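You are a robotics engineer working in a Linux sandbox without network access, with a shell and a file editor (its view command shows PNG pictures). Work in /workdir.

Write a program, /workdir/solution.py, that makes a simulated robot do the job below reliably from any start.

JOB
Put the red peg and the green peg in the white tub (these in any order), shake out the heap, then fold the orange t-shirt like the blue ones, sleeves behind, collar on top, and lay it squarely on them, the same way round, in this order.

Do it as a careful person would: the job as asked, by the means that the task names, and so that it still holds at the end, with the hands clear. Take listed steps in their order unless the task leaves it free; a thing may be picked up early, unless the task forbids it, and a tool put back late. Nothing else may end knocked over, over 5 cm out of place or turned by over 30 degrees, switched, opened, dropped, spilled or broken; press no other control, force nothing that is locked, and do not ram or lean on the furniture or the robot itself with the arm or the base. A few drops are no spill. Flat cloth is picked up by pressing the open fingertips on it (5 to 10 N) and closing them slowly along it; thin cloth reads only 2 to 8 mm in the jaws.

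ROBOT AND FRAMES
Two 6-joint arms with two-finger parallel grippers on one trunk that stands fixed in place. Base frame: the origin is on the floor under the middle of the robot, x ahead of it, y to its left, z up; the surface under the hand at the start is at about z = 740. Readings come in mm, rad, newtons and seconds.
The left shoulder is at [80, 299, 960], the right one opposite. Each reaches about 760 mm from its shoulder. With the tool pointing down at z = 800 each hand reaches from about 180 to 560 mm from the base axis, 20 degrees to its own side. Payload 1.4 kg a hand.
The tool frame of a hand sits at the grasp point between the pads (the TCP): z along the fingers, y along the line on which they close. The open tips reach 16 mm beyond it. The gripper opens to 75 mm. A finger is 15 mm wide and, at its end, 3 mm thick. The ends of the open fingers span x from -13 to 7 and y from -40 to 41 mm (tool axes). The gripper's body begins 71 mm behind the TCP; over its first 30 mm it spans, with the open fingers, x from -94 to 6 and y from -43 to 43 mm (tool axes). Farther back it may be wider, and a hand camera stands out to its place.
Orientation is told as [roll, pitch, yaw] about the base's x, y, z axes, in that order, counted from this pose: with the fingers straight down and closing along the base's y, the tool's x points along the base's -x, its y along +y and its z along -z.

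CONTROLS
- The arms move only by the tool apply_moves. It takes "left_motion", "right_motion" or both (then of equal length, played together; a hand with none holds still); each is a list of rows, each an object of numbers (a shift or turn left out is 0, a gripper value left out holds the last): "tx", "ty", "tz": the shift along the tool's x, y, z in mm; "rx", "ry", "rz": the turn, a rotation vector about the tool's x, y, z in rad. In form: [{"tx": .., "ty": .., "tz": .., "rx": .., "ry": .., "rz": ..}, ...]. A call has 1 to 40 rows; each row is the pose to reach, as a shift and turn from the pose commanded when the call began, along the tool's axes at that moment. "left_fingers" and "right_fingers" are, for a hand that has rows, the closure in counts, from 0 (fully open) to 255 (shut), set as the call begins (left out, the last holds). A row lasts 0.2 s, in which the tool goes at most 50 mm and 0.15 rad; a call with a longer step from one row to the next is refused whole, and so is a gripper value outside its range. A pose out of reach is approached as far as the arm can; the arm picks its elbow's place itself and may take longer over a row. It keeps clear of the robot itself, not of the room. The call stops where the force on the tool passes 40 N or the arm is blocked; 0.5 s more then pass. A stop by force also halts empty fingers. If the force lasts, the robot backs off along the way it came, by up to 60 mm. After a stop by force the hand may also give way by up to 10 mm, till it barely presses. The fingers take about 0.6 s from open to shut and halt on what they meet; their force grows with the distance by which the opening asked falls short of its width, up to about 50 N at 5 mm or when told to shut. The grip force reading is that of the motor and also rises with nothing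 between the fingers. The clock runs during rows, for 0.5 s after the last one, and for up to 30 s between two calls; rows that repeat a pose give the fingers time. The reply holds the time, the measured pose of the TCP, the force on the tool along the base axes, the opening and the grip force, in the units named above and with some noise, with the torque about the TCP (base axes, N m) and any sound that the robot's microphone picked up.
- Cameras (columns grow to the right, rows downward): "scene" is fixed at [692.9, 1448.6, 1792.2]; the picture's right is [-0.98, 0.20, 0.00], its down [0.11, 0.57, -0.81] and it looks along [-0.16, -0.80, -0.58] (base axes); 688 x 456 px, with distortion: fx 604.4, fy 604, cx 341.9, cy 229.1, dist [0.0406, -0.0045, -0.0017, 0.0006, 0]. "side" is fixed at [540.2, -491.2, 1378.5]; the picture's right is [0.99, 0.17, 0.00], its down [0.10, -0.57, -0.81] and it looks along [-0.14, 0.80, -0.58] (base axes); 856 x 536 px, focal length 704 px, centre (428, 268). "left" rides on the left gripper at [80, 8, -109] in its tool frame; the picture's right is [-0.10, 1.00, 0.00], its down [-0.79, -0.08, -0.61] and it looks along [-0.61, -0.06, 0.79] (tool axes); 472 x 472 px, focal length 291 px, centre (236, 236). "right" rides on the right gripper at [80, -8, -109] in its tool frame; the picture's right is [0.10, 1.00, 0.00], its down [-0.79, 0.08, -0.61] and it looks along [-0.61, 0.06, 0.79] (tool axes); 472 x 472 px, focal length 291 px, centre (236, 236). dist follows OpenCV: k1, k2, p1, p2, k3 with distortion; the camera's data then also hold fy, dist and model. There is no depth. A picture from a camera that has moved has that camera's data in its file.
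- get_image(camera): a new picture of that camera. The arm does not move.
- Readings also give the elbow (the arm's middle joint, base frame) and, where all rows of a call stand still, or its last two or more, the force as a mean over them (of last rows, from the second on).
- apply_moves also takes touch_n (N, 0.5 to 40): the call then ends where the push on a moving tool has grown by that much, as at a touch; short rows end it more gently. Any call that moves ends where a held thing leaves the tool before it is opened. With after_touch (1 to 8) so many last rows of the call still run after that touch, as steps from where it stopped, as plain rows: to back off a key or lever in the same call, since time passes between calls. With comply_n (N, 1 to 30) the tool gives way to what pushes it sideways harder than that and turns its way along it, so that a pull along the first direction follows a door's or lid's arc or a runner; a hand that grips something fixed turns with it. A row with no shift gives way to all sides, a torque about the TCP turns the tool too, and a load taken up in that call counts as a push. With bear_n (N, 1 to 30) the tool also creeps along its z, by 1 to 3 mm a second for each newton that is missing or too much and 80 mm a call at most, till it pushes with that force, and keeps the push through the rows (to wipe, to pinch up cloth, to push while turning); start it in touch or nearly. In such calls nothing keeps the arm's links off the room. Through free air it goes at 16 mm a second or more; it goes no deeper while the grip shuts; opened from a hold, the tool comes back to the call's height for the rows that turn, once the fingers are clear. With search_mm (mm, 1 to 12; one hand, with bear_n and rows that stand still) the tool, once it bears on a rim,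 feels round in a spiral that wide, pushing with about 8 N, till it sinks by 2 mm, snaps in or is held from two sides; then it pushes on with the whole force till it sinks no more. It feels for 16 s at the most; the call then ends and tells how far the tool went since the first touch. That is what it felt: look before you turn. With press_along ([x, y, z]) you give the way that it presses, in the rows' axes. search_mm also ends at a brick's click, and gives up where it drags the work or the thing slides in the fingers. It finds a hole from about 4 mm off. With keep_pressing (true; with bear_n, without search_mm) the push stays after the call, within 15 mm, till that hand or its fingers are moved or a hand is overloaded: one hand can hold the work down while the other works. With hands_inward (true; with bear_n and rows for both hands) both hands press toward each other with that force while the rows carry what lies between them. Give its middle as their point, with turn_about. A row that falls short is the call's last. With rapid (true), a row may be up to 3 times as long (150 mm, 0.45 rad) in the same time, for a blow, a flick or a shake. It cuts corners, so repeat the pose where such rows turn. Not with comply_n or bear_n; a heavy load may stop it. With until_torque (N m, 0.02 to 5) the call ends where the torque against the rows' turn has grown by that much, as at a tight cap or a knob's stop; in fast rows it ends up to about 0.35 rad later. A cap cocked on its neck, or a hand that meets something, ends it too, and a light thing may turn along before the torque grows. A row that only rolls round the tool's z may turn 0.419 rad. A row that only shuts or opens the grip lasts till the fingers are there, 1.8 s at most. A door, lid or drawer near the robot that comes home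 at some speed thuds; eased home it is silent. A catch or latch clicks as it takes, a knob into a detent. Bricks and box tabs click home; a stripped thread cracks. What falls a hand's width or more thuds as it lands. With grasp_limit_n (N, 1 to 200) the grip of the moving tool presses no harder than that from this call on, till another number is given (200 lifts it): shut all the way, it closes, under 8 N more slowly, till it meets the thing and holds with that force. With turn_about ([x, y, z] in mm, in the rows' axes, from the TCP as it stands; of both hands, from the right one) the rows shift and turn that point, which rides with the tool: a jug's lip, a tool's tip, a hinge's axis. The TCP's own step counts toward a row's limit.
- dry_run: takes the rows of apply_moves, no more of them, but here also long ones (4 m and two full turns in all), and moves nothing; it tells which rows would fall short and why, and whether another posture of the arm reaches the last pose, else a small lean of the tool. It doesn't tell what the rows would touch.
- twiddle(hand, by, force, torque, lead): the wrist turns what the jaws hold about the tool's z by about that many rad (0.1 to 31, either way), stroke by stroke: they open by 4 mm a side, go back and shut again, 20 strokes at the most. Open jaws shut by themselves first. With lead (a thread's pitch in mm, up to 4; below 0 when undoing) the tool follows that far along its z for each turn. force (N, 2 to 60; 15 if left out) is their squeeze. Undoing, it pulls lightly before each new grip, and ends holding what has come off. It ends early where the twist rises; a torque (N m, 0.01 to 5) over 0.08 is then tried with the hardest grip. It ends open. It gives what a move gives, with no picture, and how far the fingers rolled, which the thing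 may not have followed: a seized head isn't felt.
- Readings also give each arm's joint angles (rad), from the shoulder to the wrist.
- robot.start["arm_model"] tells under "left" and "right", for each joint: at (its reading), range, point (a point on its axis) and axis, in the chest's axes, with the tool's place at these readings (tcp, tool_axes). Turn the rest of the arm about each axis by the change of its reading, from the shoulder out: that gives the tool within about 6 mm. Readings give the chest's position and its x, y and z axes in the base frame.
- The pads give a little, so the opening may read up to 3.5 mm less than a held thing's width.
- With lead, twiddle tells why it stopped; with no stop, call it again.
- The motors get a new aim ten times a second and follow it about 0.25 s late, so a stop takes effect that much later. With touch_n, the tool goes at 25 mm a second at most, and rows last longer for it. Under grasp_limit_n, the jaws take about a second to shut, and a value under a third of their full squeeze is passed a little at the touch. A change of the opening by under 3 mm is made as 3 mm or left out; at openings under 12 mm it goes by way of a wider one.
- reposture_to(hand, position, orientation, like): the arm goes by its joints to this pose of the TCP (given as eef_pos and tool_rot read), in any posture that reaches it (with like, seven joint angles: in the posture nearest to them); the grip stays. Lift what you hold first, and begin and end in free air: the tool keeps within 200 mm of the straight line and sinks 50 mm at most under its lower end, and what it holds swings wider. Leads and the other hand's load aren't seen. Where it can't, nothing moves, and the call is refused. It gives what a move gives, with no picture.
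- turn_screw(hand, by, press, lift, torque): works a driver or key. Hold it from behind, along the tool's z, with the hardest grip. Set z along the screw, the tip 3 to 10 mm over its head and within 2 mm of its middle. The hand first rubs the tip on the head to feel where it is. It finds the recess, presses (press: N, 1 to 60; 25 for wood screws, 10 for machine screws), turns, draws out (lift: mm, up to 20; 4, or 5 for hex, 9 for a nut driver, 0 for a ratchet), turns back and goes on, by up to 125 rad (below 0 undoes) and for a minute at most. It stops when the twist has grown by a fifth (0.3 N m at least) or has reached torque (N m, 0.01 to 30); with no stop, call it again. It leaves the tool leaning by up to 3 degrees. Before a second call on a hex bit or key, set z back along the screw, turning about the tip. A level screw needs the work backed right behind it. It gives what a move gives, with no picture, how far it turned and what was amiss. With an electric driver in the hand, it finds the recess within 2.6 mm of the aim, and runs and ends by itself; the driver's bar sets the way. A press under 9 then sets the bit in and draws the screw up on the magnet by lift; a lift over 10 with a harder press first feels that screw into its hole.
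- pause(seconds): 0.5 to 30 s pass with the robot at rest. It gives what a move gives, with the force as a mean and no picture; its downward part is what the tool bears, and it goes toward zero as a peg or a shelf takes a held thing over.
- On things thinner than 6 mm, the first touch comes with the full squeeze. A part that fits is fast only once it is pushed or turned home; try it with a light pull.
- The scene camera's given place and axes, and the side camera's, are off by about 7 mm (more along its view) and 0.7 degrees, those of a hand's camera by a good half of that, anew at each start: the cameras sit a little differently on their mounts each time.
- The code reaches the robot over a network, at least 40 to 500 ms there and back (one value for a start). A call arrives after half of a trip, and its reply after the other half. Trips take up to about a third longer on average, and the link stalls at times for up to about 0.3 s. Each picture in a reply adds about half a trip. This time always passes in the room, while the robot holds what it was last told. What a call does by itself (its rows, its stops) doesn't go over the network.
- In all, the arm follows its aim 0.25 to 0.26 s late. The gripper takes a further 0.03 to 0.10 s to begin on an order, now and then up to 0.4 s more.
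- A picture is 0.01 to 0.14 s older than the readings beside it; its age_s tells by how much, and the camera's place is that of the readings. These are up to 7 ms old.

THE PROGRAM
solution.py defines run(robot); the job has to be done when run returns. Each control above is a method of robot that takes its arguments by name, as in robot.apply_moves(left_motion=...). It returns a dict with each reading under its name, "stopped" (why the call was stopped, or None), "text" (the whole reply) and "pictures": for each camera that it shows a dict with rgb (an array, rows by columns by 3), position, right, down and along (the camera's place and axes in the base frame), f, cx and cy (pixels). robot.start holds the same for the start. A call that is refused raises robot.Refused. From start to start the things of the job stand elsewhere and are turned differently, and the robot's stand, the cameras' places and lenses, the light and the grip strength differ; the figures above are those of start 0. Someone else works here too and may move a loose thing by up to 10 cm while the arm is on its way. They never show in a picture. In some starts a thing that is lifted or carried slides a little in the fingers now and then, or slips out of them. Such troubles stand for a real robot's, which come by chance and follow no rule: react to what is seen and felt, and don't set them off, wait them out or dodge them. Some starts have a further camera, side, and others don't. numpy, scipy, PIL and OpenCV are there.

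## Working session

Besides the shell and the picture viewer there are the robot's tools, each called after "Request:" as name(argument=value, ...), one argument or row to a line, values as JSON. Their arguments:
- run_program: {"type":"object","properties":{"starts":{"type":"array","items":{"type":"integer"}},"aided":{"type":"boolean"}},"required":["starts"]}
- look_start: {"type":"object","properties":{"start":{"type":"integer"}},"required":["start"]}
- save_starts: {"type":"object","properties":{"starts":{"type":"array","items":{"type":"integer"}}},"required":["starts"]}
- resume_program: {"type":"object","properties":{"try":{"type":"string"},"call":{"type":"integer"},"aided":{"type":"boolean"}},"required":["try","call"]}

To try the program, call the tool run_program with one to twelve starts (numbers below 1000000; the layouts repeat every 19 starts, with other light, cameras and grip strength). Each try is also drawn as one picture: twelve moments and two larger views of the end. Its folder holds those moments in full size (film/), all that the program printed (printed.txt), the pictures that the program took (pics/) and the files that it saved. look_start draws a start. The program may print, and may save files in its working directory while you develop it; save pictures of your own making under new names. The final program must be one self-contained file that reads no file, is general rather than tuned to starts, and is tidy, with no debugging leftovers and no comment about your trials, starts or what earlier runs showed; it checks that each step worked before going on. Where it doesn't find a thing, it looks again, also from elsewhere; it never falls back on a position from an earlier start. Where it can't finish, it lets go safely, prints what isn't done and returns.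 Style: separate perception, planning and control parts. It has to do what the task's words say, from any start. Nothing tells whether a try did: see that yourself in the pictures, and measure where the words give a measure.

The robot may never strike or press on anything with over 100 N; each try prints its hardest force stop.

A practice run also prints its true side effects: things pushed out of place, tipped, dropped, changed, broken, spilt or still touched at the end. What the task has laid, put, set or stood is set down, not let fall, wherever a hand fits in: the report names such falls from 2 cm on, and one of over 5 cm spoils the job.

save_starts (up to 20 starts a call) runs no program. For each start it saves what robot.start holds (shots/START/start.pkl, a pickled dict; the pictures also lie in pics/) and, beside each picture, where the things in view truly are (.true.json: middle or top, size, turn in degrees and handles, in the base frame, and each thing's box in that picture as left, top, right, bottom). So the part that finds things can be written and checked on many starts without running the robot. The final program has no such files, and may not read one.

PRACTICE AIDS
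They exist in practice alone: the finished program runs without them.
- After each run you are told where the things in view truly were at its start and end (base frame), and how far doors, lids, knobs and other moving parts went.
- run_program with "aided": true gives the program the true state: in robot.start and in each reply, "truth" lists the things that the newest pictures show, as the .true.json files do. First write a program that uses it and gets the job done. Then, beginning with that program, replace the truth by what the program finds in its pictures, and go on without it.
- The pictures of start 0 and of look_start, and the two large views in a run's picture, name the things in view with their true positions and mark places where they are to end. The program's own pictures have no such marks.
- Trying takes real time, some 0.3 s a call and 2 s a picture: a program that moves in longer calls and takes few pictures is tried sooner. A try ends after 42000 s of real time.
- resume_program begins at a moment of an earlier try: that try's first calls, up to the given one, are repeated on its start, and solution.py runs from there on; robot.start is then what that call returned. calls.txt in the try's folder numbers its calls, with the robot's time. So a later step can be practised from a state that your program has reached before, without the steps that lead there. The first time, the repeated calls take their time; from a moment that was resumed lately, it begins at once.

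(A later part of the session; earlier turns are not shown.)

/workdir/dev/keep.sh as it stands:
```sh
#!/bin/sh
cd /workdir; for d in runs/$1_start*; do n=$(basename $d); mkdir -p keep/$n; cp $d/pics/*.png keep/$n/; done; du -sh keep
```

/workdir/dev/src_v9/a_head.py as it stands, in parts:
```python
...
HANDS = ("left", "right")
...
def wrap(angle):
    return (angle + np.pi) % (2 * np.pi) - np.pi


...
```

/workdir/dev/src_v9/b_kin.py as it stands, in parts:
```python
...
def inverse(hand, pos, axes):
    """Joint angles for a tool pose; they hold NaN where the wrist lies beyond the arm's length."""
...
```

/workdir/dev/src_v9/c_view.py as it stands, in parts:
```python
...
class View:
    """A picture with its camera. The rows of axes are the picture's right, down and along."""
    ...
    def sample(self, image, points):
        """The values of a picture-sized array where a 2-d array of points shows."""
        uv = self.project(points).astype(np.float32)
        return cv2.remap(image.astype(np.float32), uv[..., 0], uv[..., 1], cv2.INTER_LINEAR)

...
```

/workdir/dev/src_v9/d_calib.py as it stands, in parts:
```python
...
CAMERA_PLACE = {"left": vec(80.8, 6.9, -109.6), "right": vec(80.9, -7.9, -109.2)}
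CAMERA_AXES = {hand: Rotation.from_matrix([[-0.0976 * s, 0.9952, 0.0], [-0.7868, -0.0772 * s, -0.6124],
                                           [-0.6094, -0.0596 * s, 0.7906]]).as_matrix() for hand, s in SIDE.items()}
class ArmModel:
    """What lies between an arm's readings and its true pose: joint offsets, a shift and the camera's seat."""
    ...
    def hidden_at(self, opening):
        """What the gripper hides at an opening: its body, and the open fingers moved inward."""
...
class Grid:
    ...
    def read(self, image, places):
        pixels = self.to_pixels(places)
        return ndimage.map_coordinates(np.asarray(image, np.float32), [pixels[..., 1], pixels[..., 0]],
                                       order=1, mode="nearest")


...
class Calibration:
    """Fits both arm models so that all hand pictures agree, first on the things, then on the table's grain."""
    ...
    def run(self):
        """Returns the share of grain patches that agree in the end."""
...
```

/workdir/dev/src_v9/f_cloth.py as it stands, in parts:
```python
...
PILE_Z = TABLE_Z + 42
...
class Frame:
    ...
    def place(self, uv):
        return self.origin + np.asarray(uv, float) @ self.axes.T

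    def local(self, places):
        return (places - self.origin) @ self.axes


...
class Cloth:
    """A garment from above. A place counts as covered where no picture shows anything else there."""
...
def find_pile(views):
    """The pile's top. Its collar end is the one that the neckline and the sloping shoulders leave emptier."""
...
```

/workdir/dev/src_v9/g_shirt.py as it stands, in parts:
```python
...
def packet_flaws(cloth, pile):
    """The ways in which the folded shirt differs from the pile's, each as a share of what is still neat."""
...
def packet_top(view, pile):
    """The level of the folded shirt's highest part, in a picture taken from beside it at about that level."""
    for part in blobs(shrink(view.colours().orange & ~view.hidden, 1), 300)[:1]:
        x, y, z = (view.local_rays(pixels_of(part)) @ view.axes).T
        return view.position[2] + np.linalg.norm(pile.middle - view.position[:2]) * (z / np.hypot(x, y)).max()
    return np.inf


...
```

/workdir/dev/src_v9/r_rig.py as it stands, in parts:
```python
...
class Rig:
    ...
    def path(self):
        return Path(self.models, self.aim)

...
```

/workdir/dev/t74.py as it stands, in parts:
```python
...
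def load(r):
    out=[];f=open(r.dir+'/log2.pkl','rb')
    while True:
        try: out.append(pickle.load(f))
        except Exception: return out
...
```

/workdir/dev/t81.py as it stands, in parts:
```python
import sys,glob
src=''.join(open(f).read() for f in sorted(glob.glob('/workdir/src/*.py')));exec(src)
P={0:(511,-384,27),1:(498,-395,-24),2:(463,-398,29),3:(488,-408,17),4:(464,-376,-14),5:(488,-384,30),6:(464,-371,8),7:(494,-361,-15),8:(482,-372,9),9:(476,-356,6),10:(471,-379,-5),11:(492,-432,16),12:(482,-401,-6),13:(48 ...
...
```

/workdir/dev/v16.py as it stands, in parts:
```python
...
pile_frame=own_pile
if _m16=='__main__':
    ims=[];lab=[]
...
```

```bash
cd /workdir && dev/keep.sh 043 && ls runs/043_start165 runs/043_start165/film && cat > dev/v20.py <<'EOF'
# clean build: last overhead picture of each try
import sys,glob,cv2,numpy as np
ims=[]
for d in sorted(glob.glob('/workdir/runs/%s_start*'%sys.argv[1])):
    f=sorted(glob.glob(d.replace('/runs/','/keep/')+'/*_right.png'))[-1]
    im=cv2.resize(cv2.imread(f),(400,400),interpolation=cv2.INTER_AREA);cv2.putText(im,d.split('start')[-1],(5,25),0,0.8,(255,255,255),2);ims.append(im)
while len(ims)%4: ims.append(ims[0]*0)
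cv2.imwrite('/workdir/view/a.png',np.vstack([np.hstack(ims[i:i+4]) for i in range(0,len(ims),4)]))
EOF
python3 dev/v20.py 043
```

```text
1.7G	keep
runs/043_start165:
calls.txt
film
film.png
pics
printed.txt
solution.py

runs/043_start165/film:
00_0s.png
01_45s.png
02_70s.png
03_110s.png
04_139s.png
05_210s.png
06_267s.png
07_371s.png
08_458s.png
09_636s.png
10_746s.png
11_831s.png
```

View /workdir/view/a.png

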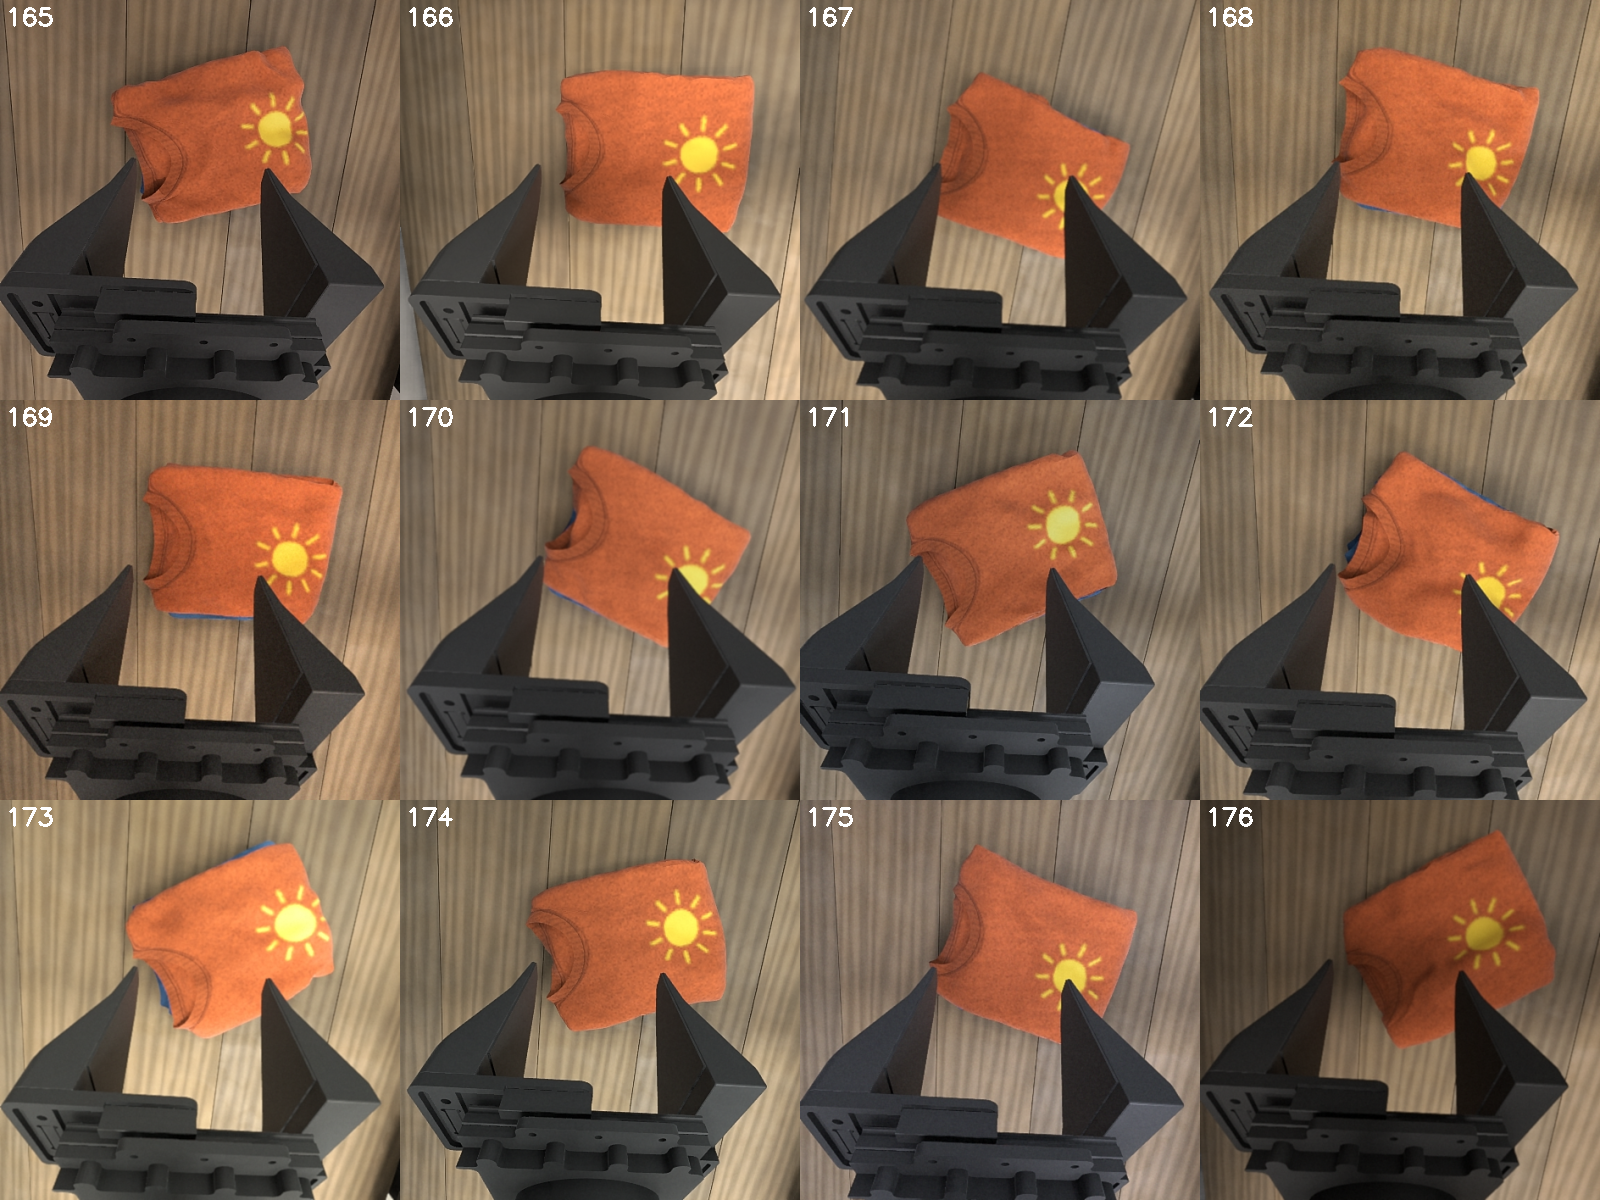

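```bash
cd /workdir && cat > dev/t82.py <<'EOF'
import numpy as np
P={0:(511,-384,27),1:(498,-395,-24),2:(463,-398,29),3:(488,-408,17),4:(464,-376,-14),5:(488,-384,30),6:(464,-371,8),7:(494,-361,-15),8:(482,-372,9),9:(476,-356,6),10:(471,-379,-5),11:(492,-432,16),12:(482,-401,-6),13:(482,-403,18),14:(475,-344,0),15:(458,-326,-17),16:(465,-371,-6),17:(456,-375,0),18:(459,-356,-21)}
E={165:[(473,-409),(560,-319),(573,-435),(576,-381)],166:[(480,-341),(550,-282),(552,-407),(593,-347)],167:[(462,-321),(538,-267),(515,-391),(576,-333)],168:[(463,-377),(566,-356),(531,-440),(577,-396)],169:[(455,-383),(553,-374),(533,-444),(566,-387)],170:[(454,-356),(531,-325),(514,-443),(536,-396)],171:[(509,-391),(555,-289),(589,-365),(606,-331)],172:[(481,-375),(576,-368),(520,-449),(596,-404)],173:[(450,-401),(507,-290),(552,-405),(533,-338)],174:[(476,-415),(524,-337),(579,-431),(578,-393)],175:[(469,-379),(565,-347),(520,-463),(576,-408)],176:[(482,-369),(510,-294),(564,-387),(577,-300)]}
for n,pts in E.items():
    x,y,h=P[n%19];h=np.radians(h);R=np.array([[np.cos(h),np.sin(h)],[-np.sin(h),np.cos(h)]])
    L=(np.array(pts)-(x,y))@R.T;print(n,'middle',L[0].round(),'hem',L[1].round(),L[2].round(),'neck',L[3].round())
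EOF
python3 dev/t82.py; head -5 runs/043_start176/calls.txt | cut -c1-300; for d in runs/043_start*; do echo $d $(grep -ciE "left the tool|thud|stopp" $d/calls.txt); done
```

```text
165 middle [-10.  -3.] hem [100.  56.] [ 77. -59.] neck [96. -8.]
166 middle [5. 3.] hem [75. 62.] [ 77. -63.] neck [118.  -3.]
167 middle [2. 6.] hem [59. 80.] [ 74. -45.] neck [115.  28.]
168 middle [-1. -6.] hem [99. 25.] [ 73. -62.] neck [114. -13.]
169 middle [-1. -8.] hem [97.  1.] [ 77. -69.] neck [110. -12.]
170 middle [-5. -2.] hem [56. 55.] [ 83. -62.] neck [ 86. -10.]
171 middle [-5. -5.] hem [82. 65.] [ 78. -18.] neck [109.   4.]
172 middle [-24.  11.] hem [60. 56.] [ 42. -40.] neck [93. 32.]
173 middle [-13.   4.] hem [91. 73.] [ 74. -49.] neck [90. 19.]
174 middle [-14.  -3.] hem [55. 57.] [ 80. -49.] neck [ 90. -12.]
175 middle [ 6. -2.] hem [91. 53.] [ 75. -71.] neck [116.  -4.]
176 middle [ 2. 16.] hem [64. 67.] [ 64. -41.] neck [119.  28.]
1 1.4 s apply_moves
2 2.2 s reposture_to
3 3.0 s reposture_to
4 3.0 s get_image
5 3.1 s get_image
runs/043_start165 0
runs/043_start166 0
runs/043_start167 0
runs/043_start168 0
runs/043_start169 0
runs/043_start170 0
runs/043_start171 0
runs/043_start172 0
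runs/043_start173 0
runs/043_start174 0
runs/043_start175 0
runs/043_start176 0
```

View /workdir/runs/043_start172/film.png

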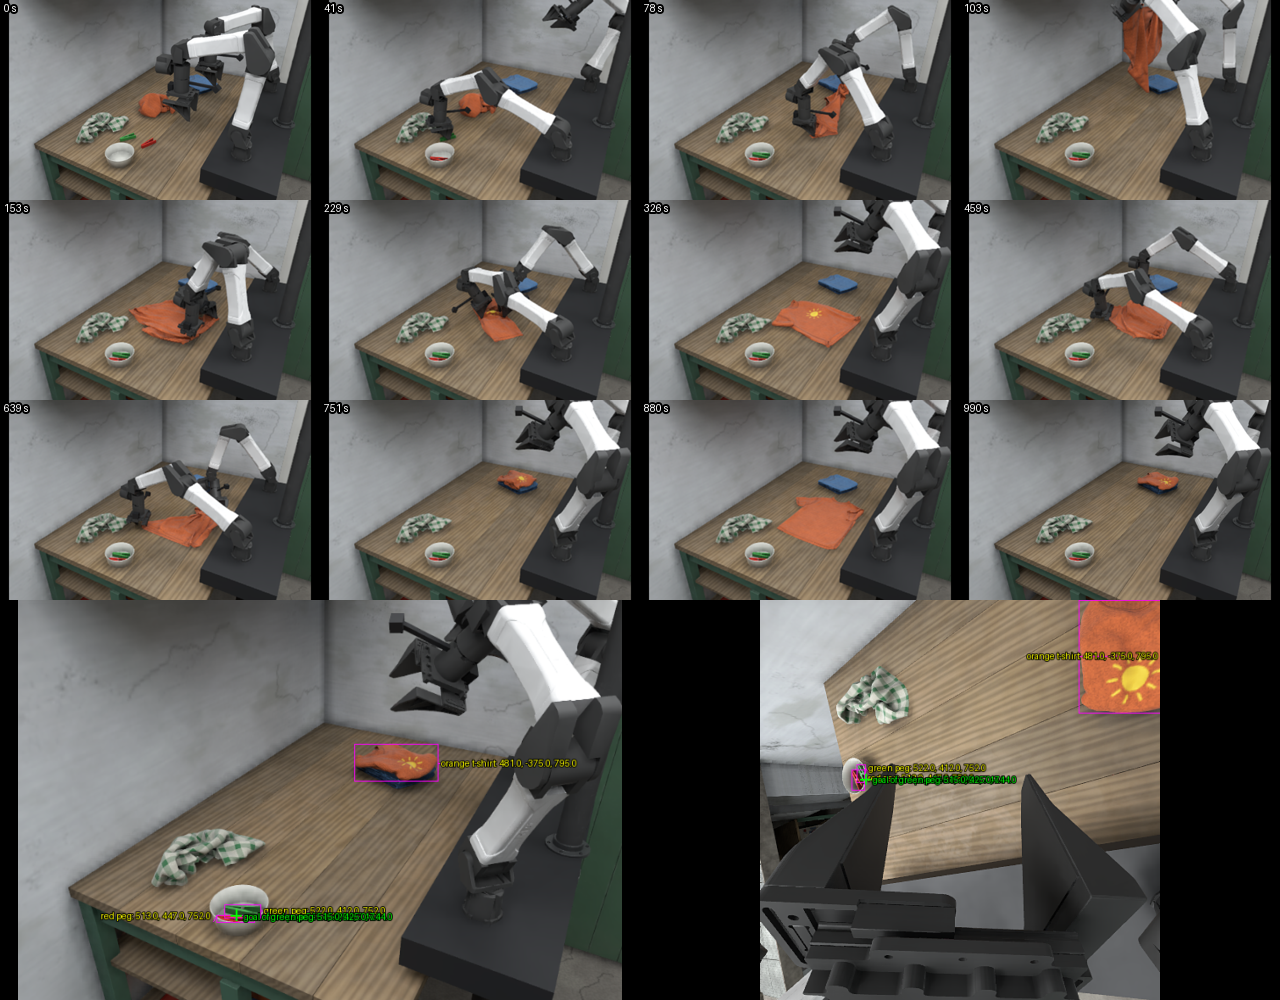

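```bash
cd /workdir && for n in 041_start134 042_start153 042_start163 042_start154 041_start151 041_start138 042_start139; do echo $n; grep -oE "\] Box\(.*" runs/$n/notes.txt | tr '\n' ' '; echo; done; python3 - <<'EOF'
import cv2,glob,numpy as np
fs=sorted(glob.glob('/workdir/runs/043_start172/film/*.png'));ims=[]
for f in fs:
    im=cv2.imread(f);h,w=im.shape[:2]
    c=im[int(h*.33):int(h*.52),int(w*.52):int(w*.75)];c=cv2.resize(c,(400,220),interpolation=cv2.INTER_CUBIC);cv2.putText(c,f.split('_')[-1],(5,20),0,.6,(0,0,0),2)
    cv2.line(c,(200,0),(200,220),(0,255,0),1);cv2.line(c,(0,140),(400,140),(0,255,0),1);ims.append(c)
print(h,w)
cv2.imwrite('/workdir/view/a.png',np.vstack([np.hstack(ims[i:i+4]) for i in (0,4,8)]))
EOF
```

```text
041_start134
] Box([ 497. -395.] [192. 230.] -23) ] Box([ 500. -396.] [192. 231.] -24) ] Box([ 500. -396.] [192. 230.] -23) ] Box([ 500. -396.] [192. 229.] -24) ] Box([ 501. -396.] [192. 231.] -24) ] Box([ 500. -395.] [192. 229.] -24) ] Box([ 499. -396.] [192. 229.] -24) ] Box([ 499. -395.] [192. 230.] -23) ] Box([ 500. -396.] [192. 230.] -23) 
042_start153
] Box([ 498. -395.] [191. 230.] -24) ] Box([ 499. -395.] [191. 229.] -24) 
042_start163
] Box([ 494. -431.] [187. 230.] 17) ] Box([ 494. -431.] [187. 230.] 16) ] Box([ 493. -431.] [188. 228.] 16) ] Box([ 494. -431.] [187. 229.] 16) ] Box([ 494. -431.] [187. 229.] 16) ] Box([ 494. -431.] [187. 230.] 17) 
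042_start154
] Box([ 463. -397.] [186. 228.] 30) ] Box([ 463. -397.] [187. 228.] 30) ] Box([ 463. -397.] [187. 228.] 30) ] Box([ 463. -397.] [187. 228.] 30) ] Box([ 463. -397.] [186. 228.] 30) ] Box([ 463. -397.] [187. 228.] 30) 
041_start151
] Box([ 459. -357.] [192. 230.] -21) ] Box([ 460. -356.] [192. 229.] -22) ] Box([ 460. -356.] [192. 230.] -21) ] Box([ 459. -357.] [192. 230.] -21) ] Box([ 460. -357.] [192. 230.] -21) 
041_start138
] Box([ 487. -384.] [187. 229.] 30) ] Box([ 487. -384.] [187. 230.] 30) ] Box([ 487. -384.] [187. 229.] 30) ] Box([ 487. -384.] [187. 229.] 30) ] Box([ 487. -384.] [187. 230.] 30) 
042_start139
] Box([ 465. -372.] [186. 230.] 8) ] Box([ 465. -372.] [185. 231.] 9) ] Box([ 466. -373.] [187. 235.] 11) ] Box([ 466. -373.] [187. 236.] 11) ] Box([ 466. -373.] [187. 236.] 11) ] Box([ 466. -373.] [187. 235.] 11) 
400 640
```

View /workdir/view/a.png

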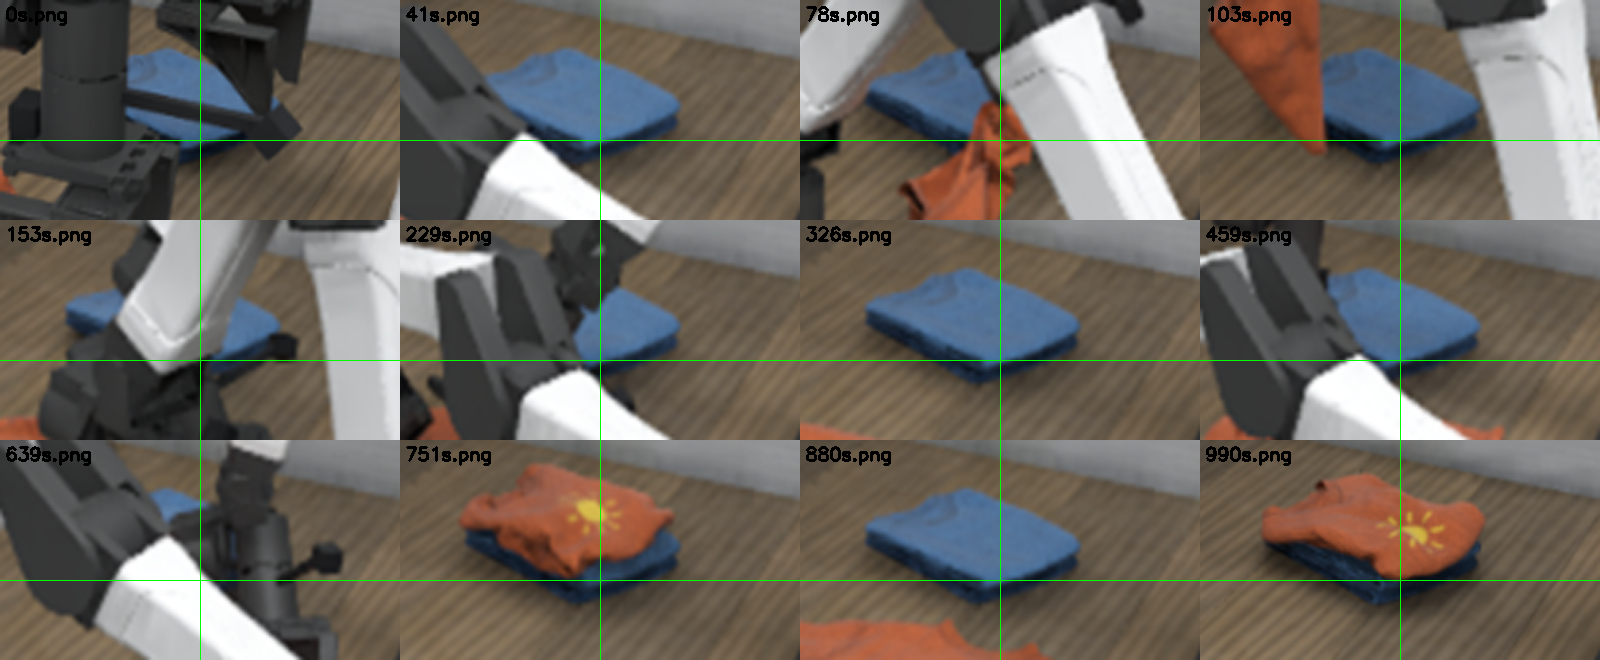

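```bash
cd /workdir && sed -n 50,200p src/d_calib.py; cat runs/043_start172/pics/000_right.json; ls runs/043_start172/pics/*.png | head -24 | xargs -n1 basename | tr '\n' ' '
```

```text
            view.hidden, view.cast = self.hidden, self.cast

    def hidden_at(self, opening):
        """What the gripper hides at an opening: its body, and the open fingers moved inward."""
        hidden = self.hidden & (np.arange(len(self.hidden)) > 325)[:, None]
        for share in np.clip(1 - opening / FULL_OPENING, 0, 1) * vec(0.92, 1.0, 1.08):
            for side, half in ((1, np.s_[:, :236]), (-1, np.s_[:, 236:])):
                shear = np.array([[1, 0.25 * side * share, 26 * side * share], [0, 1, -8 * share]])
                hidden[half] |= cv2.warpAffine(self.hidden[half].astype(np.uint8), shear, hidden[half].shape[::-1]) > 0
        return hidden

    def find_cast(self, views):
        """The camera's colour cast shows on the gripper's grey body."""
        self.cast = np.median([log_ratios(view.rgb[354:420, 120:360].mean((0, 1))) for view in views], 0) - GRIPPER_TINT

    def find_fingers(self, views):
        """The open fingers are what stays dark in all pictures; their tips tell where the camera sits."""
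        light = np.percentile([view.rgb.max(-1) for view in views], 75, axis=0)
        level = (np.median(light[170:260, 200:270]) + np.percentile(light[230:300, 90:380], 12)) / 2
        dark = grow(shrink(light < level, 1), 1)
        dark[:165] = False
        dark[345:] = True
        dark = np.maximum.accumulate(blobs(dark)[0], axis=0)
        self.hidden = grow(dark, 3)
        tips = []
        for column in (110, 270):
            finger = pixels_of(dark[:, column:column + 90])
            top = finger[:, 1].min()
            tips.append((finger[finger[:, 1] <= top + 2, 0].mean() + column, top))
        rays = views[0].local_rays(tips) @ CAMERA_AXES[self.hand]
        rays /= rays[:, 2:]
        place = SEEN_TIP - rays.mean(0) * SEEN_TIP_SPAN / (rays[1, 1] - rays[0, 1])
        if np.linalg.norm(place - CAMERA_PLACE[self.hand]) < 22:
            self.camera_place = place


class Grid:
    """A level raster seen from above: rows run toward the robot, columns to its right."""

    def __init__(self, x_range, y_range, step, z):
        self.step, self.corner = step, vec(x_range[1], y_range[1])
        x, y = np.meshgrid(np.arange(x_range[1], x_range[0], -step), np.arange(y_range[1], y_range[0], -step),
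                           indexing="ij")
        self.points = np.stack([x, y, np.full(x.shape, z)], -1).astype(np.float32)
        self.shape = x.shape

    def to_table(self, pixels):
        return self.corner - np.asarray(pixels, float)[..., ::-1] * self.step

    def to_pixels(self, places):
        return ((self.corner - np.asarray(places, float)[..., :2]) / self.step)[..., ::-1]

    def fill(self, polygon):
        mask = np.zeros(self.shape, np.uint8)
        return cv2.fillPoly(mask, [np.round(self.to_pixels(polygon) * 16).astype(np.int32)], 1, shift=4) > 0

    def read(self, image, places):
        pixels = self.to_pixels(places)
        return ndimage.map_coordinates(np.asarray(image, np.float32), [pixels[..., 1], pixels[..., 0]],
                                       order=1, mode="nearest")


def outline_of(mask):
    contours = cv2.findContours(mask.astype(np.uint8), cv2.RETR_EXTERNAL, cv2.CHAIN_APPROX_NONE)[0]
    return max(contours, key=cv2.contourArea)[:, 0].astype(float)


def whole_things(view, mask, z, areas):
    """Convex outlines, on the level z, of the parts of a mask that show whole and have an area in the range."""
    rim = grow(view.hidden, 2)
    rim[:2] = rim[-2:] = rim[:, :2] = rim[:, -2:] = True
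    found = []
    for part in blobs(shrink(grow(mask, 2), 2) & ~view.hidden, 15):
        hull = cv2.convexHull(view.on_level(outline_of(part), z)[:, :2].astype(np.float32))[:, 0]
        x, y = hull.mean(0)
        if not (part & rim).any() and areas[0] < cv2.contourArea(hull) < areas[1] and 170 < x < 760 and abs(y) < 620:
            found.append(hull)
    return found


class Calibration:
    """Fits both arm models so that all hand pictures agree, first on the things, then on the table's grain."""

    OFFSET_SPREAD = vec(0.004, 0.003, 0.003, 0.06, 0.06, 0.06)
    PLAY_SPREAD = vec(0.003, 0.0015, 0.0015, 0.003, 0.003, 0.003)
    TIP_SPREAD = 6.0
    PATCH = 20

    def __init__(self, models, views):
        self.models, self.views = models, views
        self.play = np.zeros((len(views), 6))
        self.grid = Grid((150, 820), (-560, 450), 2.0, TABLE_Z)

    def run(self):
        """Returns the share of grain patches that agree in the end."""
        for hand, model in self.models.items():
            own = [view for view in self.views if view.camera == hand]
            model.find_cast(own)
            model.find_fingers(own)
        self.place_views()
        things = []
        for _ in range(2):
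            things = self.thing_pairs()
            self.adjust(things)
        agree = 0.0
        for reach in (14, 7, 4):
            grain = self.grain_pairs(reach)
            errors = self.adjust(things + grain)[len(things):]
            agree = float(np.mean(errors < 2.0)) if grain else 0.0
        return agree

    def place_views(self):
        for view, play in zip(self.views, self.play):
            self.models[view.camera].correct(view, play)

    def ray(self, index, point):
        return self.views[index].axes @ (point - self.views[index].position)

    def thing_pairs(self):
        seen = {}
        for index, view in enumerate(self.views):
            colours = view.colours()
            heap = grow(shrink((colours.orange | colours.yellow) & (colours.light > 50), 2), 2)
            kinds = ((colours.red, 10, (500, 4000), 3), (colours.green, 10, (500, 4000), 3),
                     (heap, 35, (15e3, 9e4), 12), (colours.blue, 32, (3e4, 9e4), 8))
            for kind, (mask, height, areas, spread) in enumerate(kinds):
                for hull in whole_things(view, mask, TABLE_Z + height, areas)[:1]:
                    point = vec(*cv2.minAreaRect(hull)[0], TABLE_Z + height)
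                    seen.setdefault((kind, point[2], spread), []).append((index, self.ray(index, point)))
        return [(a, b, ray_a, ray_b, z, np.eye(2) / (spread * np.sqrt(len(sights))))
                for (_, z, spread), sights in seen.items() for a, ray_a in sights for b, ray_b in sights if a < b]

    def grain(self, view):
        colours, points = view.colours(), self.grid.points
        bare = shrink(grow(colours.wood, 1) & ~view.hidden & (colours.light < 250), 5)
        away = points - view.position
        sharp = (away ** 2).sum(-1) / np.abs(away[..., 2]) < 4.0 * view.focal[0]
        weight = ((view.sample(bare, points) > 0.99) & sharp).astype(np.float32)

        def smooth(image, along, across):
            spread = {"ksize": (0, 0), "sigmaX": along, "sigmaY": across}
            return cv2.GaussianBlur(image * weight, **spread) / (cv2.GaussianBlur(weight, **spread) + 1e-4)

        shade = view.sample(np.log(view.rgb.mean(-1) + 5), points)
        detail = smooth(shade, 1.5, 1.0) - smooth(shade, 7, 7)
        return np.clip(detail - 0.8 * smooth(detail, 10, 0.3), -0.025, 0.025) * weight, weight > 0

    def grain_pairs(self, reach):
        grains = [self.grain(view) for view in self.views]
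        half, wide = self.PATCH, self.PATCH + reach
        pairs = []
{"position": [189.5, -42.7, 1088.5], "right": [-0.1036, 0.9946, 0.0081], "down": [0.7891, 0.0773, 0.6093], "along": [0.6054, 0.0695, -0.7929], "f": 291.2, "cx": 236.0, "cy": 236.0, "age_s": 0.041}000_left.png 000_right.png 000_scene.png 000_side.png 004_left.png 005_right.png 007_left.png 008_right.png 011_left.png 012_right.png 014_left.png 015_right.png 017_left.png 018_right.png 020_left.png 021_right.png 024_left.png 025_right.png 028_left.png 030_left.png 036_left.png 042_left.png 044_left.png 052_left.png 
```

```bash
cd /workdir && sed -n 1,50p src/d_calib.py; sed -n 200,290p src/d_calib.py; ls runs/043_start172/pics/*.png | xargs -n1 basename | tr '\n' ' ' | cut -c1-2500
```

```text
# ---------------------------------------------------------------- perception: where the hands truly are
FULL_OPENING = 75.0
TIP = vec(1.0, 0.0, 14.5)
GRIPPER_TINT = vec(0.015, 0.035)
SEEN_TIP, SEEN_TIP_SPAN = vec(6.0, 0.0, 14.5), 78.6
CAMERA_PLACE = {"left": vec(80.8, 6.9, -109.6), "right": vec(80.9, -7.9, -109.2)}
CAMERA_AXES = {hand: Rotation.from_matrix([[-0.0976 * s, 0.9952, 0.0], [-0.7868, -0.0772 * s, -0.6124],
                                           [-0.6094, -0.0596 * s, 0.7906]]).as_matrix() for hand, s in SIDE.items()}


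class ArmModel:
    """What lies between an arm's readings and its true pose: joint offsets, a shift and the camera's seat."""

    def __init__(self, hand):
        self.hand = hand
        self.offsets = np.zeros(6)
        self.shift = np.zeros(3)
        self.camera_place = CAMERA_PLACE[hand]
        self.hidden, self.cast = None, np.zeros(2)

    def pose(self, q):
        tcp, axes = forward(self.hand, q + self.offsets)
        return tcp + self.shift + axes @ TIP, axes

    def slopes(self, q):
        """How far the fingertips go for each joint's turn."""
        points = self.pose(q[..., None, :] + np.vstack([np.zeros(6), 1e-5 * np.eye(6)]))[0]
        return (points[..., 1:, :] - points[..., :1, :]) * 1e5

    def joints(self, tip, axes):
        return inverse(self.hand, tip - self.shift - axes @ TIP, axes) - self.offsets

    def camera_pose(self, q):
        tcp, axes = forward(self.hand, q + self.offsets)
        return tcp + self.shift + axes @ self.camera_place, CAMERA_AXES[self.hand] @ np.swapaxes(axes, -1, -2)

    def view(self, picture, q):
        view = View(self.hand, picture)
        axes = view.axes.T @ CAMERA_AXES[self.hand]
        exact = inverse(self.hand, view.position - axes @ CAMERA_PLACE[self.hand], axes)
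        view.joints = exact if np.abs(exact - q).max() < 0.2 else q
        self.correct(view)
        return view

    def correct(self, view, play=0.0):
        view.position, view.axes = self.camera_pose(view.joints + play)
        if self.hidden is not None:
            view.hidden, view.cast = self.hidden, self.cast
        pairs = []
        for row in range(wide, self.grid.shape[0] - wide, 28):
            for col in range(wide, self.grid.shape[1] - wide, 28):
                patch = np.s_[row - half:row + half + 1, col - half:col + half + 1]
                window = np.s_[row - wide:row + wide + 1, col - wide:col + wide + 1]
                seeing = [i for i, (_, valid) in enumerate(grains) if valid[patch].mean() > 0.8]
                for a, b in itertools.combinations(seeing, 2):
                    peak = self.peak(cv2.matchTemplate(grains[b][0][window], grains[a][0][patch], cv2.TM_CCORR_NORMED))
                    if peak:
                        point = self.grid.points[row, col]
                        match = point - self.grid.step * vec(*(peak[0] - reach), 0)
                        pairs.append((a, b, self.ray(a, point), self.ray(b, match), TABLE_Z, peak[1]))
        return pairs

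    @staticmethod
    def peak(scores):
        """The place of a clear best score, and a weight matrix from how sharp it is."""
        _, best, _, (j, i) = cv2.minMaxLoc(scores)
        if best < 0.55 or min(i, j) == 0 or max(i, j) == len(scores) - 1:
            return None
        s = scores[i - 1:i + 2, j - 1:j + 2].astype(float)
        mixed = (s[0, 2] + s[2, 0] - s[0, 0] - s[2, 2]) / 4
        curve = np.array([[2 * best - s[0, 1] - s[2, 1], mixed], [mixed, 2 * best - s[1, 0] - s[1, 2]]])
        if np.linalg.det(curve) < 1e-7:
            return None
        place = vec(i, j) + np.linalg.solve(curve, vec(s[2, 1] - s[0, 1], s[1, 2] - s[1, 0]) / 2)
        return place, np.linalg.cholesky(curve / (1.02 - best)).T

    def adjust(self, pairs):
        """Robust least squares over the models and each picture's joint play; returns each pair's error."""
        if not pairs:
            return np.zeros(0)
        first, second, rays_a, rays_b, levels, weights = (np.array(column) for column in zip(*pairs))
        size = 18 + self.play.size
        for _ in range(8):
            poses = [self.nudged_poses(index) for index in range(len(self.views))]
            places, frames = np.array([p for p, _ in poses]), np.array([a for _, a in poses])
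            a, height_a = self.landing(places[first], frames[first], rays_a, levels)
            b, height_b = self.landing(places[second], frames[second], rays_b, levels)
            height = height_a[:, :1] + height_b[:, :1]
            # Misses are scaled by the cameras' height, or shrinking the whole scene would lessen them.
            by_a = (a - b[:, :1]) * (height / (height_a + height_b[:, :1]))[..., None] @ weights.transpose(0, 2, 1)
            by_b = (a[:, :1] - b) * (height / (height_a[:, :1] + height_b))[..., None] @ weights.transpose(0, 2, 1)
            miss = by_a[:, 0]
            errors = np.linalg.norm(miss, axis=1)
            scaled = errors / max(2 * np.percentile(errors, 35), 1.0)
            trust = 1 / np.sqrt(1 + scaled ** 2) / (1 + (scaled / 4) ** 2)
            slopes = np.zeros((len(pairs), size, 2))
            each = np.arange(len(pairs))[:, None]
            start = np.array([9 * HANDS.index(view.camera) for view in self.views])
            for index, nudged in ((first, by_a), (second, by_b)):
                slope = (nudged[:, 1:] - nudged[:, :1]) * 1e5 * trust[:, None, None]
                slopes[each, start[index, None] + np.arange(9)] += slope
                slopes[each, 18 + 6 * index[:, None] + np.arange(6)] += slope[:, :6]
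            prior_slopes, prior_miss = self.priors(size)
            slopes = np.vstack([slopes.transpose(0, 2, 1).reshape(-1, size), prior_slopes])
            miss = np.r_[(miss * trust[:, None]).ravel(), prior_miss]
            step = -np.linalg.solve(slopes.T @ slopes, slopes.T @ miss)
            for model, change in zip(self.models.values(), step[:18].reshape(2, 9)):
                model.offsets, model.shift = model.offsets + change[:6], model.shift + change[6:]
            self.play += step[18:].reshape(-1, 6)
        self.place_views()
        return errors

    def nudged_poses(self, index):
        view = self.views[index]
        nudges = np.vstack([np.zeros(9), 1e-5 * np.eye(9)])
        places, frames = self.models[view.camera].camera_pose(view.joints + self.play[index] + nudges[:, :6])
        return places + nudges[:, 6:], frames

    @staticmethod
    def landing(places, frames, rays, levels):
        ways = np.einsum("mi,mnij->mnj", rays, frames)
        heights = places[..., 2] - levels[:, None]
        return places[..., :2] - ways[..., :2] * (heights / ways[..., 2])[..., None], heights

    def priors(self, size):
        slopes, miss = np.zeros((size, size)), np.zeros(size)
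        for at, (hand, model) in zip((0, 9), self.models.items()):
            slopes[at:at + 6, at:at + 6] = np.diag(1 / self.OFFSET_SPREAD)
            miss[at:at + 6] = model.offsets / self.OFFSET_SPREAD
            working = vec(420, 230 * SIDE[hand], 850)
            q = inverse(hand, working, TOOL_DOWN) + model.offsets
            tcp = forward(hand, q)[0]
            lever = (forward(hand, q + 1e-5 * np.eye(6))[0] - tcp).T * 1e5
            slopes[at + 6:at + 9, at:at + 9] = np.c_[lever, np.eye(3)] / self.TIP_SPREAD
            miss[at + 6:at + 9] = (tcp + model.shift - working) / self.TIP_SPREAD
        slopes[18:, 18:] = np.diag(np.tile(1 / self.PLAY_SPREAD, len(self.views)))
        miss[18:] = (self.play / self.PLAY_SPREAD).ravel()
        return slopes, miss
000_left.png 000_right.png 000_scene.png 000_side.png 004_left.png 005_right.png 007_left.png 008_right.png 011_left.png 012_right.png 014_left.png 015_right.png 017_left.png 018_right.png 020_left.png 021_right.png 024_left.png 025_right.png 028_left.png 030_left.png 036_left.png 042_left.png 044_left.png 052_left.png 058_left.png 060_right.png 063_left.png 064_right.png 070_left.png 080_left.png 081_right.png 091_left.png 092_right.png 102_left.png 103_right.png 112_left.png 113_right.png 122_left.png 123_right.png 132_right.png 134_left.png 135_right.png 154_left.png 157_right.png 159_right.png 163_left.png 164_right.png 166_right.png 171_left.png 179_left.png 180_right.png 188_left.png 189_right.png 197_left.png 198_right.png 206_left.png 207_right.png 215_left.png 216_right.png 224_left.png 225_right.png 233_left.png 234_right.png 241_left.png 242_right.png 250_left.png 251_right.png 259_right.png 261_left.png 262_right.png 279_left.png 283_right.png 285_right.png 288_left.png 289_right.png 291_right.png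 295_left.png 303_left.png 304_right.png 311_left.png 312_right.png 320_left.png 321_right.png 329_left.png 330_right.png 337_left.png 338_right.png 346_right.png 348_left.png 349_right.png 363_left.png 366_right.png 368_right.png 371_left.png 372_right.png 374_right.png 379_left.png 386_left.png 387_right.png 395_left.png 396_right.png 403_left.png 404_right.png 412_left.png 413_right.png 420_left.png 421_right.png 428_right.png 431_left.png 432_right.png 446_left.png 449_right.png 451_right.png 
```

```bash
cd /workdir && cat > dev/v21.py <<'EOF'
# clean build: rebuild the calibration from the pictures, then measure every inspected packet
import sys,glob,json,os
from multiprocessing import Pool
exec(''.join(open(f).read() for f in sorted(glob.glob('/workdir/src/*.py'))))
def one(d):
    models={h:ArmModel(h) for h in HANDS}
    fs=[f for f in sorted(glob.glob(d+'/pics/*.json'),key=lambda f:(int(os.path.basename(f).split('_')[0]),f)) if f.endswith(('_left.json','_right.json'))]
    def view(f,opening=None):
        h=f.split('_')[-1][:-5];p=json.load(open(f));p['rgb']=cv2.imread(f.replace('/runs/','/keep/').replace('/pics/','/')[:-4]+'png')[...,::-1]
        v=View(h,p);ax=v.axes.T@CAMERA_AXES[h];v=models[h].view(p,inverse(h,v.position-ax@CAMERA_PLACE[h],ax))
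        if opening is not None: v.hidden=models[h].hidden_at(opening)
        return v
    Calibration(models,[view(f) for f in fs[:16]]).run()
    J=[json.load(open(f)) for f in fs]
    across=[i for i,j in enumerate(J) if j['along'][2]>-0.35 and 'left' in os.path.basename(fs[i])]
    out=[];ims=[]
    for i in across:
        pile=next(p for p in (find_pile([view(fs[k])]) for k in range(i-3,15,-1) if 'right' in os.path.basename(fs[k]) and 'right' in os.path.basename(fs[k-1])) if p)
        V=[view(fs[i+1],0),view(fs[i+2],75)];c=Cloth(V,z=PILE_Z+11);fl=packet_flaws(c,pile);fl['hump']=(packet_top(view(fs[i]),pile)-PILE_Z-30)/20
        lo,hi=np.percentile(pile.local(c.outline),[1,99],axis=0)
        out.append('%s pile %s %d | sides %4.0f %4.0f collar %4.0f fold %4.0f | '%(d[-3:],pile.middle.round(),np.degrees(wrap(pile.collar_heading)),-lo[0]-pile.size[0]/2,hi[0]-pile.size[0]/2,-lo[1]-pile.size[1]/2,hi[1]-pile.size[1]/2)+' '.join('%s%.2f'%(k[0],v) for k,v in fl.items()))
        R=150;u=np.arange(-R,R,1.0);pts=pile.place(np.dstack(np.meshgrid(u,u)));P=np.dstack([pts,np.full(pts.shape[:2],793)])
        im=V[1].sample(V[1].rgb,P);m=V[1].sample(V[1].hidden,P)>0.1;im[m]=V[0].sample(V[0].rgb,P)[m];im=im[...,::-1].astype(np.uint8).copy()
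        cv2.rectangle(im,(int(R-94.5),int(R-114.5)),(int(R+94.5),int(R+114.5)),(0,255,0),1);cv2.putText(im,'%s.%d'%(d.split('start')[-1],len(ims)),(4,18),0,.55,(255,255,255),2);ims.append(im)
    return out,ims
if __name__=='__main__':
    res=Pool(4).map(one,sorted(glob.glob('/workdir/runs/%s_start*'%sys.argv[1])))
    for out,_ in res: print('\n'.join(out),'*')
    ims=[i for _,l in res for i in (l if sys.argv[2:] else l[-1:])];C=6 if sys.argv[2:] else 4
    while len(ims)%C: ims.append(ims[0]*0)
    cv2.imwrite('/workdir/view/a.png',np.vstack([np.hstack(ims[i:i+C]) for i in range(0,len(ims),C)]))
EOF
time python3 dev/v21.py 043
```

```text
165 pile [ 485. -402.] 18 | sides   18   -1 collar    7 fold   -6 | e0.71 s0.68 o0.47 c0.79 m0.06 f0.42 h0.46
165 pile [ 484. -402.] 18 | sides    9    2 collar   -2 fold   21 | e0.82 s0.76 o0.39 c0.91 m0.30 f0.41 h0.76
165 pile [ 484. -402.] 18 | sides   -4   -7 collar   -9 fold    4 | e0.36 s0.43 o0.42 c0.49 m0.12 f0.40 h0.78 *
166 pile [ 475. -345.] 0 | sides    3    3 collar    4 fold   -8 | e0.32 s0.23 o0.24 c0.48 m0.18 f0.38 h0.33 *
167 pile [ 459. -325.] -16 | sides   12   10 collar    7 fold   -1 | e0.46 s0.86 o0.66 c0.84 m0.60 f0.36 h0.30
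167 pile [ 459. -325.] -16 | sides   -6    6 collar    7 fold   -4 | e0.27 s0.10 o0.36 c0.78 m0.66 f0.39 h0.40 *
168 pile [ 466. -371.] -6 | sides   10   -7 collar    6 fold   -5 | e0.38 s0.12 o0.33 c0.56 m0.18 f0.38 h0.24 *
169 pile [ 457. -375.] 0 | sides   11    5 collar    8 fold    4 | e0.44 s0.64 o0.33 c1.08 m0.00 f0.39 h0.60
169 pile [ 457. -375.] 0 | sides    7  -11 collar    1 fold    0 | e0.44 s0.16 o0.28 c0.67 m0.24 f0.38 h0.49 *
170 pile [ 460. -357.] -21 | sides    6  -22 collar    6 fold  -11 | e0.89 s0.67 o0.11 c0.39 m0.66 f0.38 h0.34
170 pile [ 459. -357.] -21 | sides   -3  -10 collar    2 fold   -4 | e0.42 s0.52 o0.23 c0.67 m0.12 f0.35 h0.47 *
171 pile [ 508. -384.] 26 | sides    8   -4 collar    8 fold   -2 | e0.33 s0.27 o0.24 c0.62 m0.00 f0.37 h0.35 *
172 pile [ 500. -395.] -24 | sides  -20    7 collar  -20 fold    9 | e0.80 s0.53 o0.23 c0.90 m0.24 f0.39 h0.97
172 pile [ 500. -395.] -24 | sides   -1   14 collar  -29 fold   22 | e1.16 s0.52 o0.22 c0.78 m1.02 f0.52 h1.10
172 pile [ 500. -395.] -24 | sides  -10   14 collar    6 fold    6 | e0.55 s0.50 o0.26 c0.90 m0.24 f0.39 h0.66
172 pile [ 500. -395.] -23 | sides  -11   16 collar  -11 fold   14 | e0.64 s0.19 o0.31 c0.80 m0.78 f0.40 h0.64 *
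173 pile [ 461. -398.] 30 | sides   22    1 collar   -3 fold    3 | e0.87 s0.92 o0.69 c0.94 m0.18 f0.36 h0.77
173 pile [ 461. -398.] 30 | sides   11   -2 collar   -5 fold    9 | e0.43 s0.35 o0.45 c0.82 m0.24 f0.38 h0.50
173 pile [ 462. -398.] 29 | sides   25   -6 collar   -5 fold    6 | e0.99 s0.74 o0.52 c0.82 m0.18 f0.36 h0.45
173 pile [ 460. -399.] 32 | sides   -3    5 collar   -9 fold    7 | e0.36 s0.09 o0.20 c0.65 m0.60 f0.36 h0.60 *
174 pile [ 485. -410.] 19 | sides    6   -6 collar   -1 fold    5 | e0.23 s0.14 o0.24 c0.60 m0.66 f0.38 h0.46 *
175 pile [ 465. -377.] -13 | sides   12   -5 collar    8 fold  -10 | e0.48 s0.27 o0.50 c0.68 m0.36 f0.36 h0.48 *
176 pile [ 487. -383.] 30 | sides   10   -8 collar    2 fold    3 | e0.40 s0.20 o0.33 c0.75 m0.36 f0.40 h0.75
176 pile [ 487. -382.] 30 | sides    3   16 collar   -3 fold    6 | e0.65 s0.75 o0.60 c0.88 m0.36 f0.39 h0.48
176 pile [ 487. -383.] 31 | sides   18    8 collar   12 fold   -3 | e0.70 s1.03 o0.48 c0.94 m0.66 f0.39 h0.39
176 pile [ 487. -382.] 31 | sides   14    3 collar    8 fold   -3 | e0.55 s0.68 o0.32 c0.58 m0.96 f0.39 h0.61
176 pile [ 487. -383.] 31 | sides    0   12 collar    5 fold   -3 | e0.47 s0.48 o0.21 c0.39 m0.06 f0.37 h0.73 *
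real	0m57.927s
user	1m46.789s
sys	0m2.667s
```

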